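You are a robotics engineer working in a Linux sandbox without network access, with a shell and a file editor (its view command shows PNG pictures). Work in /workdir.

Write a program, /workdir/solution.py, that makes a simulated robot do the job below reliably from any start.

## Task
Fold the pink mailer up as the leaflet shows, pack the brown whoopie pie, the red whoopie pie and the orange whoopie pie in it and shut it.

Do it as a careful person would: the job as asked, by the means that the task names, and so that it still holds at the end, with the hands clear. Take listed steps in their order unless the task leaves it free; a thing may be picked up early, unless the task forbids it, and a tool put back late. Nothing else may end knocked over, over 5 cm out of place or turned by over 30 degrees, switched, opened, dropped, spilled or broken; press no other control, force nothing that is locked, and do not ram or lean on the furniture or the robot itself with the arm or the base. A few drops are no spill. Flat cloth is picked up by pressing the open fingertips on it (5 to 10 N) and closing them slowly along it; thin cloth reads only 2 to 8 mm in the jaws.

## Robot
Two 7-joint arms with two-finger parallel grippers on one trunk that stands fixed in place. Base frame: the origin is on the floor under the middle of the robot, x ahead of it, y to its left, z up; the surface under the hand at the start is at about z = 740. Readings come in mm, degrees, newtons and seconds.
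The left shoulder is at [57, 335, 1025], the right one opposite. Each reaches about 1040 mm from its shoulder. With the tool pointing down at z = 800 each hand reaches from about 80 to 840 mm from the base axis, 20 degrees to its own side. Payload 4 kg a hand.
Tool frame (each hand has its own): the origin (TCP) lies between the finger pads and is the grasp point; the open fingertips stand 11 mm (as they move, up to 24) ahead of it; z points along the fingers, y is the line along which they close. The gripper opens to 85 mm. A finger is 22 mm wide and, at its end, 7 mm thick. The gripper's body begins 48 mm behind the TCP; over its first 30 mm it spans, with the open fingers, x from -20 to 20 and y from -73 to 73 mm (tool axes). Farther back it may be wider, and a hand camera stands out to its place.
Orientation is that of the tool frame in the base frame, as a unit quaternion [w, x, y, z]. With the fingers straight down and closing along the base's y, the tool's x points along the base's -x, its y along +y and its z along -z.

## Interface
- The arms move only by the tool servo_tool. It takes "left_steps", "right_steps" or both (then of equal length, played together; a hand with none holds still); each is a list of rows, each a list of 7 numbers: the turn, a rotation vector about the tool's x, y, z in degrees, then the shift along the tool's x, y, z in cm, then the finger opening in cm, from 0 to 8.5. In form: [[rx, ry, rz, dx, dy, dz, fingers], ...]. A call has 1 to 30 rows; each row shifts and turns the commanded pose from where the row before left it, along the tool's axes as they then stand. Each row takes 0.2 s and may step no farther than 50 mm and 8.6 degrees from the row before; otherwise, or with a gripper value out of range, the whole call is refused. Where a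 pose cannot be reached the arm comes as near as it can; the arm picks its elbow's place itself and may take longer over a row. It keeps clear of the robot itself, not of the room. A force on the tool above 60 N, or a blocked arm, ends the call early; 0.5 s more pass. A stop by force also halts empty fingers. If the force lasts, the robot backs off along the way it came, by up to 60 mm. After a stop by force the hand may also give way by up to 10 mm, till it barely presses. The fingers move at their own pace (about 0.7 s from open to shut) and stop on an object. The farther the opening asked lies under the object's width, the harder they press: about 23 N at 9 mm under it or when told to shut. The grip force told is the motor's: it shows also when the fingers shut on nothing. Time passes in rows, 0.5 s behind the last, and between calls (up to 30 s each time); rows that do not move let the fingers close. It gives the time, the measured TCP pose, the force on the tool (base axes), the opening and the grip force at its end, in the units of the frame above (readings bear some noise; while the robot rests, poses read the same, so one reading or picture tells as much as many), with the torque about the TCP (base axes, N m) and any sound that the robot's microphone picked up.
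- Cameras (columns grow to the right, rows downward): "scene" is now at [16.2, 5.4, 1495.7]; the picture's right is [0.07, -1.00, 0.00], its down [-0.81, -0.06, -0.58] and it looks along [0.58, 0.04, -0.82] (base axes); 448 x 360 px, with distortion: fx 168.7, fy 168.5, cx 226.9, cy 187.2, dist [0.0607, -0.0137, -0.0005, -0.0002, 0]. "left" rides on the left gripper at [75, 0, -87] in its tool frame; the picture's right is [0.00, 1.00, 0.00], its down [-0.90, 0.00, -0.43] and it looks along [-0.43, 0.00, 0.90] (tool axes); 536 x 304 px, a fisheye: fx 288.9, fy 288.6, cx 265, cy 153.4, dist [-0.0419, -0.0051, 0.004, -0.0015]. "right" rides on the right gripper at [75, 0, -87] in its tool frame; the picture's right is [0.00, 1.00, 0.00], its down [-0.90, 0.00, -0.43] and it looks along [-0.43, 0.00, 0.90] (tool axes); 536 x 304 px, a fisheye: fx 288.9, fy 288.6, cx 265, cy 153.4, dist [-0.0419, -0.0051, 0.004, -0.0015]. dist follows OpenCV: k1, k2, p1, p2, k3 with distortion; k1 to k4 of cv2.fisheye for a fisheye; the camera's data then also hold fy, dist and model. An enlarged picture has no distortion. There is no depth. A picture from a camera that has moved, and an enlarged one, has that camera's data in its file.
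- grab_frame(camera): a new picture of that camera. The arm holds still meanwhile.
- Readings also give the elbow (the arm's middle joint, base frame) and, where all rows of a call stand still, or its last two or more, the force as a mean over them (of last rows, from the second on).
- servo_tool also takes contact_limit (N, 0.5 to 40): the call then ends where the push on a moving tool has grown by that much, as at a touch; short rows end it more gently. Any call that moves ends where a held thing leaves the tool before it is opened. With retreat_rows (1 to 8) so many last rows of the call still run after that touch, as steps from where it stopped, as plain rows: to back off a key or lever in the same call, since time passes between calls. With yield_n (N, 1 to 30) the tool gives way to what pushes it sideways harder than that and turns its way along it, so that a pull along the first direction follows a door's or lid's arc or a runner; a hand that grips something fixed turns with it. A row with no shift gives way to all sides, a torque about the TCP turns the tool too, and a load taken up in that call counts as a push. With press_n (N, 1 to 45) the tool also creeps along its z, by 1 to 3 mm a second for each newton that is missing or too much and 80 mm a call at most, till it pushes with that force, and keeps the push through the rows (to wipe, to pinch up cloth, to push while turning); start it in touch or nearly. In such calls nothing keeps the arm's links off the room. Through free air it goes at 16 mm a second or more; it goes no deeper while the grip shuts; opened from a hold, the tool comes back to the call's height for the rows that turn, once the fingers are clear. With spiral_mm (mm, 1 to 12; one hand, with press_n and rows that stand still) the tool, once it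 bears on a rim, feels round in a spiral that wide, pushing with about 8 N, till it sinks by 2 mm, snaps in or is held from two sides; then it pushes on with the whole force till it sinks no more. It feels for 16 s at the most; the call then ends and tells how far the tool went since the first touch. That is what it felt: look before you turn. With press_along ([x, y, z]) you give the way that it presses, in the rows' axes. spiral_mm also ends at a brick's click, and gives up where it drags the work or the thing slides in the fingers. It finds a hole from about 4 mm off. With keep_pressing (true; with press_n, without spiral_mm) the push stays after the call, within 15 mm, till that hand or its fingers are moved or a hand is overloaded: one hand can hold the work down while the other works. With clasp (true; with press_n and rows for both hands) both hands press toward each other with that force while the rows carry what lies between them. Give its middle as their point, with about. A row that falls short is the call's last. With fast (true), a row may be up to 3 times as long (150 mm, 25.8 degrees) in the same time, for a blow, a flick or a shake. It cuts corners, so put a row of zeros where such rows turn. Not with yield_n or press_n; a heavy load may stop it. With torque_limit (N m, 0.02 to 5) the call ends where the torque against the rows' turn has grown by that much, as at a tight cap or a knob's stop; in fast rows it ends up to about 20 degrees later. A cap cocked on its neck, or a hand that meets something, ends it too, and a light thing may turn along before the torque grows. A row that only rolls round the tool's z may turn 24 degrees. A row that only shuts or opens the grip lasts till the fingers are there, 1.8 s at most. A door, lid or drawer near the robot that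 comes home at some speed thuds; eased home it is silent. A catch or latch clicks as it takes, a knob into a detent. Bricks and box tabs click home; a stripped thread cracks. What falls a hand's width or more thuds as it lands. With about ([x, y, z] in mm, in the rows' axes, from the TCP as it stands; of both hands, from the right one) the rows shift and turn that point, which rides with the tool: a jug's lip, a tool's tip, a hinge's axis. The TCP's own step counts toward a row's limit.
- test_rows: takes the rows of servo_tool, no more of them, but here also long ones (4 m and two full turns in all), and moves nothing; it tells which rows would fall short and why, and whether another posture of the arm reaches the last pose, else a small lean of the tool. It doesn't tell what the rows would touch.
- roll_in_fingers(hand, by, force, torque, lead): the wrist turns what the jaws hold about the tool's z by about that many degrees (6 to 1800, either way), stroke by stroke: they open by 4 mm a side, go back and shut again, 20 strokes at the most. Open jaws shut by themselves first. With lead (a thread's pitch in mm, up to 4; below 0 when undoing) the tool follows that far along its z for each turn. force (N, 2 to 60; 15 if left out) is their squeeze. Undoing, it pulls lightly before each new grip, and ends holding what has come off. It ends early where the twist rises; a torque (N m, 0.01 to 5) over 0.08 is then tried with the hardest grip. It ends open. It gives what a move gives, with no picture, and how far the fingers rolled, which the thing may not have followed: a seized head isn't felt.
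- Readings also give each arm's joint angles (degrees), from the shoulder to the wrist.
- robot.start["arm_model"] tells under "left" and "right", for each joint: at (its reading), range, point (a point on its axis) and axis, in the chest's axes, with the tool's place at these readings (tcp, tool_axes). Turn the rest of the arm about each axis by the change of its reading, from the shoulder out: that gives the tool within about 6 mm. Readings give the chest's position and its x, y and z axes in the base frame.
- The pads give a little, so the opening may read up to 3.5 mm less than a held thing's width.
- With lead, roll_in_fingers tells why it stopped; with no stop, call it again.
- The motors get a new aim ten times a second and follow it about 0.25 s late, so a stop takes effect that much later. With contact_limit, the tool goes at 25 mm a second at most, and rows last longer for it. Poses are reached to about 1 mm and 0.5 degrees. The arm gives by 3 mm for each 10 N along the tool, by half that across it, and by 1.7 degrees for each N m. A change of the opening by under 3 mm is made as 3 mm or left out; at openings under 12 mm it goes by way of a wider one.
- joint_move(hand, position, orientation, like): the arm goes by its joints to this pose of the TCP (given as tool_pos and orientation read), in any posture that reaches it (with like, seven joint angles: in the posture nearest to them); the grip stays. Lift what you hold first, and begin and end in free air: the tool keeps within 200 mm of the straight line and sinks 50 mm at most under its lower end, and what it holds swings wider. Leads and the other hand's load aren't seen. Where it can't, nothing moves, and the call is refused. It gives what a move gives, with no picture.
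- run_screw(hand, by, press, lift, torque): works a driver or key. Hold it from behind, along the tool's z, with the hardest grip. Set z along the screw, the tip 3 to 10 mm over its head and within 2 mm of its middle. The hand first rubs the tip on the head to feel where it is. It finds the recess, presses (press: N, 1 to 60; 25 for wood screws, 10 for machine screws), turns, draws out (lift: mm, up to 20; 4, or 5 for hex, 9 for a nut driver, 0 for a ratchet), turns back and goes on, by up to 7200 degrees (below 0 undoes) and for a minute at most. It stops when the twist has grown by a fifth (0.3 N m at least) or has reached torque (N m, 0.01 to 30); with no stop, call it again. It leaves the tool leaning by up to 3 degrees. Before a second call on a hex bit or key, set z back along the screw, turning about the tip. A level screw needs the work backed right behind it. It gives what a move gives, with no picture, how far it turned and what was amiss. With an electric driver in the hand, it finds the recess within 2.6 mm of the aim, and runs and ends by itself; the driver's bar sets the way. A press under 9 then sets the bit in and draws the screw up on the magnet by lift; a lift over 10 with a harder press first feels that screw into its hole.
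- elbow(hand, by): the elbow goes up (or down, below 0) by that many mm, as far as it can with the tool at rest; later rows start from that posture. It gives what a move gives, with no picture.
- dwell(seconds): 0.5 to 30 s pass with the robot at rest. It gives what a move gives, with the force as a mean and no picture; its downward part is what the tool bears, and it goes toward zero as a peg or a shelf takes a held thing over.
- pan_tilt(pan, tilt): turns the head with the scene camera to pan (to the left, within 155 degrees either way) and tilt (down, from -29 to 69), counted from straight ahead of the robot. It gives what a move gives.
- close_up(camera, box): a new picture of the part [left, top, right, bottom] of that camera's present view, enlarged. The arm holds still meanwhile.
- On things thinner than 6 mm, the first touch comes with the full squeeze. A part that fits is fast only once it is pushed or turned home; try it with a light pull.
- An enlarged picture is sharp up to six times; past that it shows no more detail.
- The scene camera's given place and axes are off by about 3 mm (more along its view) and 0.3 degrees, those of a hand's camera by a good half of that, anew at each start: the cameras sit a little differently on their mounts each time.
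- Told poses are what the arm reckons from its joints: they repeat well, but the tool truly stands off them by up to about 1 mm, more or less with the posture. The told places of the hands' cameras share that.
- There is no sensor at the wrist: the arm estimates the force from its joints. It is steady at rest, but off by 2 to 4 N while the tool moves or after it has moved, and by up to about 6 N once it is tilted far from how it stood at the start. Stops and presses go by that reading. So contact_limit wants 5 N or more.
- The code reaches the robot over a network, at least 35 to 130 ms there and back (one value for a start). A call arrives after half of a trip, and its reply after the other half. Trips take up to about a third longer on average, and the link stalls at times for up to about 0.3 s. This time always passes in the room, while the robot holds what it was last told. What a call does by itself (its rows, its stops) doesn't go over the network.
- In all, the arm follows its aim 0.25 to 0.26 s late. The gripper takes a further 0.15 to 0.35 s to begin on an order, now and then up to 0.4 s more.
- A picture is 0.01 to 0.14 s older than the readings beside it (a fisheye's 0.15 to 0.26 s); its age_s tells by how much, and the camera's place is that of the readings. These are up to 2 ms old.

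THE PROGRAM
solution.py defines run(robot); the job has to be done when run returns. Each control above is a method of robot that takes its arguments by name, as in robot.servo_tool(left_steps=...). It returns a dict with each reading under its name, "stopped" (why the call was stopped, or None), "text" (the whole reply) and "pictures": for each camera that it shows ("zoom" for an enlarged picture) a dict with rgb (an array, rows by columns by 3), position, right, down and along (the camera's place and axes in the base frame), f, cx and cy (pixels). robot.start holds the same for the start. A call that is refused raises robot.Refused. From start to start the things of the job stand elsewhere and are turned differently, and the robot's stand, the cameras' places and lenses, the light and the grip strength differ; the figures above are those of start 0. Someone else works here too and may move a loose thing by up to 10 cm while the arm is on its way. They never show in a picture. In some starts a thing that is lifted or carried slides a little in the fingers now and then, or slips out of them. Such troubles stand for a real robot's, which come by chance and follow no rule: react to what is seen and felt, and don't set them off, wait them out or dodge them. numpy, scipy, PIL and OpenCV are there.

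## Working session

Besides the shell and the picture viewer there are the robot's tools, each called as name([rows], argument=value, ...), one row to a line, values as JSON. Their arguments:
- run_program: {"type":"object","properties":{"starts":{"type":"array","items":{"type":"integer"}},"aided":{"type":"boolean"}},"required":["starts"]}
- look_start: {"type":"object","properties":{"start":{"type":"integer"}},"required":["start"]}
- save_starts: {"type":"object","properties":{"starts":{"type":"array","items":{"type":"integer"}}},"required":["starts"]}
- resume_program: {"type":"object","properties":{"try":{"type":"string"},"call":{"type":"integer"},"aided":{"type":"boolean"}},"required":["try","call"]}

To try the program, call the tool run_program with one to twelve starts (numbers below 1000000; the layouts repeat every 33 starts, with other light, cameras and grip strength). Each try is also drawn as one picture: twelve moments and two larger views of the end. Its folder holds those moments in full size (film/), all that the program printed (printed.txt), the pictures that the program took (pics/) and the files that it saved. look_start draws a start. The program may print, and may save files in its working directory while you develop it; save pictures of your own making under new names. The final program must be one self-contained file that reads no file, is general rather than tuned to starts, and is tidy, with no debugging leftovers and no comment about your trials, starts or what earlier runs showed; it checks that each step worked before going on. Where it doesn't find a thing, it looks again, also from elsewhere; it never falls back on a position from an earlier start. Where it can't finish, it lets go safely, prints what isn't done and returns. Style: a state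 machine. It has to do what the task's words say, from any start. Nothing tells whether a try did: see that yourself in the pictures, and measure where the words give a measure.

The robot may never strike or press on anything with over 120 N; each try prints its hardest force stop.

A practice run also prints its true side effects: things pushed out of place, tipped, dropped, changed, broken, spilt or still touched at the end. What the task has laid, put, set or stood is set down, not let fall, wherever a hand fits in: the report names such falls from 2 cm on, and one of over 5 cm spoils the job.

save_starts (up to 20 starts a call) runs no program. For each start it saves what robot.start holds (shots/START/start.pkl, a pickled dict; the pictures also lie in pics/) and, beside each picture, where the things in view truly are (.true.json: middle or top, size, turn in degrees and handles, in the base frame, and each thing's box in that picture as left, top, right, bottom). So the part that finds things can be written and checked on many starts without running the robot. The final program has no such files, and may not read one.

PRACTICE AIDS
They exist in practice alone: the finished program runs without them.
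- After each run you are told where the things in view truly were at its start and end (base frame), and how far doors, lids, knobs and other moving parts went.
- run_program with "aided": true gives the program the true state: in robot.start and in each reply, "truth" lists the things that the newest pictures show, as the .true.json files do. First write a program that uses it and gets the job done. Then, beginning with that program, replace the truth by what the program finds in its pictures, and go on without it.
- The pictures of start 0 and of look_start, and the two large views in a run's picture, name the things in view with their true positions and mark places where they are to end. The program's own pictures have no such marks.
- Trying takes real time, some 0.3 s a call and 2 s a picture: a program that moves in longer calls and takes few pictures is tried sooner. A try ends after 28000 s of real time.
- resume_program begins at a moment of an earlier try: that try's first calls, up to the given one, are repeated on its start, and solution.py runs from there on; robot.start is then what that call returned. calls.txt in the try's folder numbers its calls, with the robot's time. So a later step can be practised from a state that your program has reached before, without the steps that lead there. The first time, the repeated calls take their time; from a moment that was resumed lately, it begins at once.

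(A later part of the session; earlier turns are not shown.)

```bash
cd /workdir && cat dev/build.sh && wc -l src/*.py && cat src/h_job.py
```

```text
#!/bin/bash
# build.sh        -> final solution.py ; build.sh exp.py -> final code + harness + experiment
cd /workdir
if [ -z "$1" ]; then cat src/[a-z]_*.py > solution.py; else cat src/[a-z]_*.py dev/harness.py "$@" > solution.py; fi
python3 -m py_compile solution.py && wc -l solution.py
   61 src/a_head.py
  160 src/b_model.py
  241 src/c_vision.py
  120 src/d_table.py
   76 src/d_z_pies.py
  196 src/e_arms.py
   28 src/f_eyes.py
  561 src/g_work.py
  341 src/h_job.py
   76 src/i_states.py
 1860 total


# ---------------------------------------------------------------------------------------------------
# The job
# ---------------------------------------------------------------------------------------------------

WORK_AREA = [(x, y, TABLE_HEIGHT) for x in (270, 1000) for y in (-560, 420)]
PLACE_DOUBTS = {"x": 8, "y": 8, "yaw": 3}
PIE_PLACES = {"brown": (-60, 19), "red": (60, 19), "orange": (0, -7)}
PIES = tuple(PIE_PLACES)


class Job(Work):
    """What is done in each state, guided by the cameras."""

    def __init__(self, robot):
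        super().__init__(robot)
        self.eyes = Eyes(robot)
        self.board = None
        self.stickers = {}
        self.attempt = 0

    # Looking at the mailer

    @staticmethod
    def match(views, guess, doubts):
        """The fitted mailer, and the share of its edges that the views bear out."""
        mailer, _ = fit(views, guess, doubts)
        found, shown = agreement(views, mailer)
        return mailer, found / max(shown, 40)

    def look(self, *creases):
        """Measure the mailer's place and folds anew, above all the named ones. Tells how far it has moved."""
        before = self.mailer
        doubts = {name: 10 if name in creases else 2 for name, angle in before.folds.items()
                  if name in creases or abs(angle) > 5} | PLACE_DOUBTS
        views = [self.eyes.on_mailer(before), *map(self.eyes.from_hand, HANDS)]
        mailer, share = self.match(views, before, doubts)
        if share < 0.4:
            views[0] = self.eyes.on_mailer(before, 150)
            other = self.match(views, search(views[0], before, 144, 66), doubts)
            mailer, share = max((mailer, share), other, key=lambda found: found[1])
        if creases and (other := likeliest_fold(views, mailer, creases[0])) is not mailer:
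            mailer, share = self.match(views, other, doubts)
        if share < 0.25:
            raise Trouble("the mailer is not to be seen")
        self.mailer = mailer
        return float(np.linalg.norm(mailer.world([NOTCH, -NOTCH]) - before.world([NOTCH, -NOTCH]), axis=1).max())

    def look_under_hand(self, *creases):
        """Measure the mailer once a hand holds it."""
        if self.look(*creases) > 20:
            raise Trouble("the mailer is not where the holding hand went")

    def verify(self, folds, least):
        """Look whether the creases rest about as given, the first of them at the least angle or more."""
        self.mailer.folds.update(folds)
        self.look(*folds)
        crease = next(iter(folds))
        if self.mailer.folds[crease] < least:
            raise Trouble(f"the crease of the {crease} panel rests at {self.mailer.folds[crease]:.0f} degrees")

    def calibrate(self, hands):
        """Learn how the cameras sit on their mounts from views of the flat blank from opposite sides."""
        views = [self.eyes.on_mailer(self.mailer)]
        for hand in hands:
            for sense in (SIDE[hand], -SIDE[hand]):
                self.hover_over(hand, self.mailer.world(BALANCE) - SIDE[hand] * 90 * EY, sense)
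                views.append(self.eyes.from_hand(hand))
            self.park(hand)
        cameras = [self.eyes.cameras[name] for name in ("scene", *hands)]
        self.mailer, _ = fit(views, self.mailer, PLACE_DOUBTS, (12, 8, 5, 3, 2, 2), cameras=cameras)

    def inset(self):
        """How far the middle of the floor lies from the table's front edge."""
        normal, offset = self.table.front
        return self.mailer.origin @ normal - offset

    def elevation(self):
        return 180 - self.mailer.folds["back"] - self.mailer.folds["lid"]

    # The flat blank

    def survey(self):
        for hand in HANDS:
            self.arms.change_posture(hand, parking_pose(hand))
        self.eyes.turn_head((-3, -22, 16, 5)[self.attempt], 54)
        view = self.eyes.from_head(WORK_AREA)
        rough = search(view, Mailer(560, -150, 0, TABLE_HEIGHT), 240, 180)
        self.mailer, share = self.match([view], rough, PLACE_DOUBTS)
        if share < 0.25:
            raise Trouble("the mailer is not to be seen")
        self.calibrate([RIGHT])
        self.table = Table(self.eyes.from_head(WORK_AREA), self.mailer)

    def slide(self, places, grip, quick=False):
        """Slide the blank through the places, unless it has been moved meanwhile. Tells whether it did."""
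        self.over_notches(places, grip)
        if self.look() > 5:
            return False
        self.slide_blank(places, grip, quick)
        self.mailer = places[-1]
        self.look()
        return True

    def pull_free(self):
        """The board may rest on the blank's rim. A slow pull would take it along, a quick one does not."""
        goal = self.table.escape(self.mailer)
        if goal:
            grip, places = self.choose_grip([self.mailer, goal])
            if not self.slide(places, grip, quick=True):
                raise Trouble("the blank has been moved")
            self.park(*HANDS)
            self.table = Table(self.eyes.from_head(WORK_AREA), self.mailer)

    def lay_at_edge(self):
        goal = self.table.folding_place(self.mailer)
        for _ in range(10):
            x, y, _ = goal.local(self.mailer.origin)
            askew = abs(wrap(self.mailer.yaw - goal.yaw))
            if abs(x) < 12 and abs(y) < 5 and askew < 2.5:
                return
            if abs(x) < 12 + y and y > 3 * askew - 4 and askew < 10:
                steps = np.linspace(self.mailer.origin, goal.origin, int(np.hypot(x, y) / 6) + 2)
                turns = np.linspace(wrap(self.mailer.yaw - goal.yaw), 0, len(steps))
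                grip, places = REAR_NOTCHES, [goal.moved(*at[:2], goal.yaw + t) for at, t in zip(steps, turns)]
            else:
                grip, places = self.choose_grip(self.table.route(self.mailer, goal.shifted(0, 35)))
            self.slide(places, grip)
        raise Trouble("the blank does not come to the table's edge")

    def measure_blank(self):
        self.square_up(*HANDS)
        self.look()
        self.calibrate(HANDS)

    # The walls

    def check_overhang(self):
        square = self.table.square_place(self.mailer, WALL_Y, self.mailer.y)
        if abs(self.inset() - WALL_Y) > 14 or abs(wrap(self.mailer.yaw - square.yaw)) > 6:
            raise Trouble("the front wall does not overhang the table's edge",
                          back_to="lay the blank at the table's edge" if self.mailer.folds["back"] < 30 else None)

    def raise_back_wall(self):
        self.look()
        self.check_overhang()
        flat = self.mailer.folds["back"] < 10
        self.get_under_lid(rock=flat)
        if flat:
            self.verify({"back": 15, "lid": 10}, least=8)
        self.look_under_hand()
        self.fold_back_wall(156 + 2 * self.attempt)

    def raise_front_wall(self):
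        self.check_overhang()
        x = 45 if self.mailer.y > -235 else -25  # far to the right, the left wrist would meet the right shoulder
        self.hold_floor_from_right(x + 35)
        self.look_under_hand()
        self.fold_front_wall(x, 156 + 2 * self.attempt)

    def move_to_bench(self):
        for _ in range(3):
            distance = self.table.bench_inset() - self.inset()
            if distance < 12:
                return
            self.push_back(distance)
            self.mailer = self.mailer.shifted(0, distance)
            self.look()
        raise Trouble("the mailer does not slide back from the table's edge")

    def turn_ear_in(self, hand, sense):
        self.brace(OTHER[hand])
        self.look_under_hand()
        self.fold_ear(hand, sense, 155 + 3 * self.attempt)

    def raise_side(self, hand):
        self.brace(OTHER[hand])
        self.look_under_hand()
        self.pick_up_side(hand, 5 + self.attempt)
        self.verify(side_folds(hand, 16), least=8)
        self.stand_up_side(hand)

    def roll_side_in(self, hand):
        self.brace(OTHER[hand])
        self.look_under_hand()
        self.arms.heard = ""
        self.roll_side(hand)
        self.pinch_side(hand)

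    def lock_side(self, hand):
        self.brace(OTHER[hand])
        if self.attempt and "click" not in self.arms.heard:
            self.look_under_hand()
            self.roll_side(hand)
            self.pinch_side(hand)
        self.press_side(hand, 55.5 - self.attempt)
        if "click" not in self.arms.heard:
            raise Trouble(f"the {hand} tab has not clicked into its slot")
        self.mailer.folds.update({hand + " front ear": 90, hand + " back ear": 90})

    def bring_near(self):
        """Push the box toward the left hand, which is to pack it, as far as there is room."""
        self.stand_by()
        self.square_up(LEFT)
        self.look()
        room = [distance for distance in range(20, int(BENCH_Y - self.mailer.y), 5)
                if not self.table.crowding(self.mailer, (-215 - distance, -100), (-70, 200))]
        if room:
            self.push_left(max(room))
            self.mailer = self.mailer.shifted(-max(room), 0)
        self.square_up(RIGHT)
        self.look()

    # The pies

    def is_in_box(self, point):
        return (np.abs(self.mailer.local(point)[:2]) < (80, 36)).all()

    def loose_pies(self, colours, centre, span):
        """The stickers of the pies that are still to be packed, as the head camera has them."""
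        view = self.eyes.from_head([centre + (dx, dy, 0) for dx in (-span, span) for dy in (-span, span)])
        stickers = [found for found in find_stickers(view, centre, span, 1.5) if not self.is_in_box(found[0])]
        return name_pies(view, stickers, colours)

    def find_board(self):
        for x, y, span in ((690, 160, 280), (640, -60, 400)):
            centre = vec(x, y, self.mailer.z + BOARD_HEIGHT + STICKER_HEIGHT)
            stickers = self.loose_pies(PIES, centre, span)
            if len(stickers) > 1:
                return np.median(list(stickers.values()), 0)
        raise Trouble("the pies are not to be seen")

    def spot_pie(self, colour):
        if colour not in self.stickers:
            self.park(LEFT)
            if self.board is None:
                self.board = self.find_board()
            for span in (140, 220, 400):
                self.stickers = self.loose_pies(PIES[PIES.index(colour):], self.board, span)
                if colour in self.stickers:
                    break
            else:
                raise Trouble(f"the {colour} pie is not to be seen")
        return self.stickers.pop(colour)

    def home_in_on_pie(self, colour):
        """Bring the open left fingers down round the pie. Returns the place of its sticker."""
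        for _ in range(3):
            sticker = self.spot_pie(colour)
            above = self.at_pie(sticker, 120, 70)
            detour = self.round_lid(self.arms.aim[LEFT], above) if self.tip(LEFT)[0] > -150 else []
            self.arms.travel({LEFT: detour + [above]})
            for sticker, _ in find_stickers(self.eyes.from_hand(LEFT), sticker, 25)[:1]:
                self.arms.travel({LEFT: [self.at_pie(sticker, 50, 70)]}, step=12)
                measured = measure_sticker(self.eyes.from_hand(LEFT), sticker, 10)
                if measured is not None:
                    self.arms.travel({LEFT: [self.at_pie(measured, self.GRIP_HEIGHT, 70)]}, step=12)
                    closer = measure_sticker(self.eyes.from_hand(LEFT), measured, 4)
                    return measured if closer is None else closer
            self.stickers.clear()
        raise Trouble(f"the {colour} pie does not keep its place")

    def pick_up_pie(self, colour):
        """Lift the pie a little and see that it has come along. If it has slipped, set it down and grip it anew."""
        sticker = self.home_in_on_pie(colour)
        for _ in range(4):
            self.lift_pie(sticker)
            expected = sticker + self.FIRST_LIFT * EZ
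            seen = measure_sticker(self.eyes.from_hand(LEFT), expected, 8)
            if self.holds_pie() and seen is not None and seen[2] > expected[2] - 4:
                return
            self.set_pie_down()
            sticker = measure_sticker(self.eyes.from_hand(LEFT), sticker, 10)
            if sticker is None:
                break
        raise Trouble(f"the {colour} pie does not stay in the fingers")

    def packed_pies(self):
        """Where pies lie in the box, as the left hand sees them from above it."""
        view = self.eyes.from_hand(LEFT)
        stickers = find_stickers(view, self.mailer.world((0, 0, 2 * HALF_CARD + STICKER_HEIGHT)), 100)
        return [self.mailer.local(sticker)[:2] for sticker, _ in stickers if self.is_in_box(sticker)]

    def count_packed(self):
        self.arms.travel({LEFT: self.round_lid(self.arms.aim[LEFT], self.in_box(0, -5, 95, 0))
                          + [self.in_box(0, -5, 95, 0)]})
        return len(self.packed_pies())

    def pack_pie(self, colour):
        number = PIES.index(colour) + 1
        goal = vec(*PIE_PLACES[colour])
        place = np.clip(goal, -28, 28)  # the fingers have no room to open nearer to a side wall
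        if not self.attempt or self.count_packed() < number:
            self.pick_up_pie(colour)
            self.carry_pie(*place)
            self.release_pie()
        pies = self.packed_pies()
        if len(pies) < number:
            raise Trouble(f"the {colour} pie is not to be seen in the box")
        if goal[0]:
            self.shove_pie(min(pies, key=lambda pie: np.linalg.norm(pie - place)), goal)
        self.look()

    # The lid

    def turn_wing_in(self, hand):
        self.hold_rim(OTHER[hand])
        self.look_under_hand("lid")
        self.fold_wing(hand, self.elevation(), 18 - self.attempt)

    def crease_flap(self):
        self.hold_rim(LEFT)
        self.look_under_hand("lid")
        self.bend_flap(self.elevation(), self.mailer.folds["flap"], 118)

    def crease_lid(self):
        self.square_up(*HANDS)
        self.flank_lid()
        self.look("lid")
        self.lower_lid(self.elevation())

    def tuck_in(self):
        self.square_up(*HANDS)
        self.flank_lid()
        self.look("lid", "flap")
        self.tuck_flap(self.elevation(), self.mailer.folds["flap"], 4 * self.attempt)

    def press_shut(self):
        self.press_lid(self.elevation())

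    def withdraw(self):
        """Let go of everything and take both hands out of the way, whatever they were doing."""
        self.stickers.clear()
        steps = [(self.put_pie_back,)] if self.holds_pie() else []
        holder_last = sorted(HANDS, key=lambda hand: self.arms.force(hand)[2])
        steps += [(self.back_off, hand) for hand in holder_last] + [(self.park, hand) for hand in HANDS]
        steps += [(self.arms.change_posture, hand, parking_pose(hand)) for hand in HANDS]
        for action, *arguments in steps:
            with suppress(Trouble, self.arms.robot.Refused):
                action(*arguments)
```

```bash
cd /workdir && cat src/i_states.py && cat dev/x5.py && cat dev/harness.py && cat dev/resume.py
```

```text
# ---------------------------------------------------------------------------------------------------
# The state machine
#
# A state has worked once the creases of its outcome rest about as given, the first of them at the least
# angle or more; states without an outcome check their work themselves. Then the next state follows.
# After a failure the hands withdraw, and the state is entered again, or the earlier one that is named.
# ---------------------------------------------------------------------------------------------------

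State = namedtuple("State", "action arguments outcome least back_to", defaults=((), {}, 0, None))
ATTEMPTS = 6


def side_states(hand):
    return {
        f"raise the {hand} side": State(Job.raise_side, (hand,), side_folds(hand, 51), 45),
        f"roll the {hand} side in": State(Job.roll_side_in, (hand,), side_folds(hand, 90), 78),
        f"lock the {hand} side": State(Job.lock_side, (hand,)),
    }


STATES = {
    "find the mailer": State(Job.survey),
    "pull the blank free": State(Job.pull_free),
    "lay the blank at the table's edge": State(Job.lay_at_edge),
    "measure the blank": State(Job.measure_blank),
    "raise the back wall": State(Job.raise_back_wall, (),
                                 {"back": 92, "lid": -20, "left back ear": -40, "right back ear": -40}, 86),
    "raise the front wall": State(Job.raise_front_wall, (),
                                  {"front": 93, "left front ear": -37, "right front ear": -37}, 86),
    "push the mailer back from the edge": State(Job.move_to_bench),
    **{f"turn the {hand} {end} ear in": State(Job.turn_ear_in, (hand, sense), {f"{hand} {end} ear": 86}, 70)
       for hand in (RIGHT, LEFT) for end, sense in (("front", -1), ("back", 1))},
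    **side_states(LEFT),
    **side_states(RIGHT),
    "bring the box near the pies": State(Job.bring_near),
    **{f"pack the {colour} pie": State(Job.pack_pie, (colour,)) for colour in PIES},
    **{f"turn the {hand} wing in": State(Job.turn_wing_in, (hand,), {hand + " wing": 93}, 78) for hand in HANDS},
    "crease the flap": State(Job.crease_flap, (), {"flap": 66, "lid": -20}, 50),
    "lower the lid": State(Job.crease_lid, (), {"lid": 47, "flap": 66}, 35),
    "tuck the flap in": State(Job.tuck_in, (), {"lid": 69, "flap": 102}, 60),
    "press the lid shut": State(Job.press_shut, (), {"lid": 91, "flap": 89}, 84, back_to="tuck the flap in"),
}


def enter(job, state, disturbed):
    """Carry a state out and check it. After a disturbance, first see what is left to do."""
    if disturbed and job.table:
        job.look(*state.outcome)
        if state.outcome and job.mailer.folds[next(iter(state.outcome))] >= state.least:
            return
    state.action(job, *state.arguments)
    if state.outcome:
        job.verify(state.outcome, state.least)


def run(robot):
    job, names, failures = Job(robot), list(STATES), Counter()
    index, disturbed = 0, False
    while index < len(names):
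        name = names[index]
        job.attempt = min(failures[name], 3)
        try:
            enter(job, STATES[name], disturbed)
            index, disturbed = index + 1, False
        except Exception as trouble:
            print(f"Could not {name}: {trouble}")
            failures[name] += 1
            job.withdraw()
            if failures[name] == ATTEMPTS:
                print("Not done: " + "; ".join(names[index:]))
                return
            index, disturbed = names.index(getattr(trouble, "back_to", None) or STATES[name].back_to or name), True
    job.park(*HANDS)
    print("The mailer is folded up, packed and shut.")
_ms=measure_sticker
def measure_sticker(view,guess,span):
    out=_ms(view,guess,span)
    if span==8: log('     seen',None if out is None else out-guess)
    return out


# ---- dev harness ----
import builtins, traceback, pickle, json
np.set_printoptions(precision=1,suppress=True,linewidth=200)
_log=open('log.txt','w'); _j=open('joints.txt','w'); _c=open('calls.pkl','wb')
def log(*a):
    _log.write(' '.join(str(x) for x in a)+'\n'); _log.flush()
def print(*a): log('PRINT',*a); builtins.print(*a)
TN={'front wall':'front','back wall':'back','lid':'lid','tuck flap':'flap'}
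for _h in HANDS: TN.update({_h+' outer wall':_h+' outer',_h+' wall top':_h+' top',_h+' inner wall':_h+' inner',_h+' front ear':_h+' front ear',_h+' back ear':_h+' back ear',_h+' lid wing':_h+' wing'})
def short(n): return ''.join(w[0] for w in n.split()).capitalize() if ' ' in n else n
class Spy:
    def __init__(s,robot):
        s.r=robot; s.start=robot.start; s.Refused=robot.Refused; s.n=0; s.T={}; s.seen=[]; s.t=0; s.take(robot.start)
    def take(s,r):
        s.t=r.get('t',s.t)
        if r.get('pictures'):
            s.seen=[]
            for t in r.get('truth') or []:
                k=t['name'].replace('pink mailer','').strip() or 'box'; k=TN.get(k,k); s.T[k]=t; s.seen.append(k)
        return r
    def __getattr__(s,name):
        def call(**k):
            r=s.take(getattr(s.r,name)(**k)); s.n+=1
            if 'left_joint angles' in r: _j.write('%d %s %s\n'%(s.n,name,' '.join('%.0f'%v for h in HANDS for v in r[h+'_joint angles']))); _j.flush()
            if 'left_joint angles' in r: pickle.dump((s.n,name,k,{h:(r[h+'_joint angles'],r[h+'_tool_pos'],r[h+'_orientation'],r[h+'_contact_force'],r[h+'_width']) for h in HANDS},r['stopped'],r['text'][:300]),_c); _c.flush()
            extra=[l for l in r.get('text','').split('\n') if l.startswith(('heard','stopped')) or 'reach' in l]
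            if extra and not ('contact_limit' in k and r['stopped']): log('   call',s.n,name,extra)
            return r
        return call
    def truth(s):
        if 'box' not in s.T: return None
        t=s.T['box']; ys=[]
        for k in ('front','back','left outer','right outer'):
            if k in s.seen:
                a=s.T[k]['axis']; ys.append((np.degrees(np.arctan2(a[1],a[0]))-t['yaw']+45)%90-45)
        return Mailer(*t['centre'][:2],t['yaw']+(np.clip(np.mean(ys),-.5,.5) if ys else 0),740,{k:s.T[k]['now'] if k in s.T else 0 for k in PATTERN.names[1:]})
def save_state(r,J,name):
    o=J.eyes.overview
    d=dict(name=name,n=r.n,mailer=J.mailer and vars(J.mailer),cams={k:(c.grey,c.error) for k,c in J.eyes.cameras.items()},over=o and {k:v for k,v in o.picture.items() if k!='rgb'},
        table=J.table and {**vars(J.table),'distances':J.table.distances.astype(np.float16)},aim=J.arms.aim,shoulder=J.arms.shoulder,extra={k:v for k,v in vars(J).items() if k not in('arms','eyes','mailer','table') and not callable(v)})
    pickle.dump(d,open('state_%03d_%s.pkl'%(r.n,name.replace(' ','_').replace("'",'')),'wb'))
def load_state(r,blob):
    import base64,zlib
    d=pickle.loads(zlib.decompress(base64.b64decode(blob))); r.n=d['n']
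    if 'left_tool_pos' not in r.start: r.start=r.dwell(seconds=0.5)
    r.start={**r.start,'arm_model':{h:{'point':np.zeros((2,3))} for h in HANDS},'pictures':{h:{'rgb':np.zeros((20,20,3),np.uint8)} for h in HANDS}}
    J=Job(r); J.arms.shoulder=d['shoulder']; J.arms.aim=d['aim']; J.mailer=Mailer(**d['mailer']); vars(J).update(d['extra'])
    for k,(g,e) in d['cams'].items(): J.eyes.cameras[k].grey=g; J.eyes.cameras[k].error=e
    J.eyes.overview=View({**d['over'],'rgb':np.zeros((360,448,3),np.uint8)},Camera('scene'))
    J.table=Table.__new__(Table); vars(J.table).update(d['table']); J.table.distances=J.table.distances.astype(np.float32)
    return J,d['name']
def traced(r,J):
    views=[]; seen=set()
    for nm in ('from_hand','from_head'):
        def mk(f):
            def g(*a): v=f(*a); views.append(v); seen.update(r.seen); return v
            return g
        setattr(J.eyes,nm,mk(getattr(J.eyes,nm)))
    def mk(name):
        f=getattr(J,name)
        def g(*a,**k):
            before=J.mailer and J.mailer.changed({}); views.clear(); seen.clear(); out=None
            try: out=f(*a,**k)
            finally:
                if name in ('look','calibrate'):
                    t=r.truth(); m=J.mailer
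                    if t: fs=' '.join('%s %.0f/%s'%(short(k),v,'%.0f'%t.folds[k] if k in seen else '?') for k,v in m.folds.items() if k in a or (k in seen and abs(v-t.folds[k])>4))
                    else: fs=' '.join('%s %.0f'%(short(k),v) for k,v in m.folds.items() if k in a)
                    log('  ',r.n,'t%.0f'%r.t,name,'%.0f %.0f %.1f'%(m.x,m.y,m.yaw),'mv %.0f'%(out or 0),'err %.1f %.1f %.1f'%(m.x-t.x,m.y-t.y,wrap(m.yaw-t.yaw)) if t else '',fs)
                    pickle.dump(dict(views=[(v.camera.name,v.picture,v.camera.grey,v.camera.error) for v in views],before=vars(before),after=vars(m),truth=t and vars(t),seen=set(seen),args=a),open('look_%03d.pkl'%r.n,'wb'))
                elif name in('home_in_on_pie','spot_pie') and out is not None and a[0]+' whoopie pie' in r.T: log('  ',r.n,name,a[0],out,'err',out-r.T[a[0]+' whoopie pie']['centre']-vec(0,0,19.5))
                elif name=='packed_pies': log('  ',r.n,name,out,'truth',[J.mailer.local(t['centre'])[:2] for k,t in r.T.items() if k.endswith('whoopie pie') and abs(J.mailer.local(t['centre'])[0])<120])
                else: log('  ',r.n,'t%.0f'%r.t,name,[x if isinstance(x,str) else round(float(x)) for x in a if isinstance(x,(str,int,float))],'' if out is None else np.round(out*1,1),'w %.1f grip %.1f'%(J.arms.opening(LEFT),J.arms.reading['left_grip_force']) if name=='lift_pie' else '')
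            return out
        setattr(J,name,g)
    for n in TRACE:
        if hasattr(J,n): mk(n)
TRACE=['lift_pie','look','calibrate','slide_blank','home_in_on_pie','packed_pies','push_left','withdraw']
BLOB=None; LAST=None
_run,_enter,_Job=run,enter,Job
class Finished(BaseException): pass
def run(robot):
    global Job,enter
    r=Spy(robot)
    J,first=load_state(r,BLOB) if BLOB else (Job(r),None)
    traced(r,J); Job=lambda robot:J; pending=[first]
    def enter(job,state,disturbed):
        name=[k for k,v in STATES.items() if v is state][0]
        if pending[0] and name!=pending[0]: return
        pending[0]=None
        log(r.n,'t%.0f'%r.t,'==',name); save_state(r,J,name); HOOK(name,J,r)
        _enter(job,state,disturbed)
        if LAST and LAST in name: raise Finished()
    try: _run(r)
    except Finished: pass
    except Exception: log(traceback.format_exc()[-900:]); builtins.print('CRASH')
def HOOK(name,J,r): pass
# resume.py TRYDIRPREFIX STATE [LAST] [extra.py] -> builds solution.py for resume; prints try and call
import sys,glob,base64,zlib,subprocess
d=glob.glob('/workdir/runs/'+sys.argv[1]+'*')[0]; f=sorted(glob.glob(d+'/state_*'+sys.argv[2]+'*.pkl'))[0]
open('/tmp/blob.py','w').write('BLOB=%r\nLAST=%r\n'%(base64.b64encode(zlib.compress(open(f,'rb').read())).decode(),sys.argv[3] if len(sys.argv)>3 else None))
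subprocess.run(['/workdir/dev/build.sh','/tmp/blob.py',*sys.argv[4:]]); print(d.split('/')[-1],f.split('/')[-1])
```

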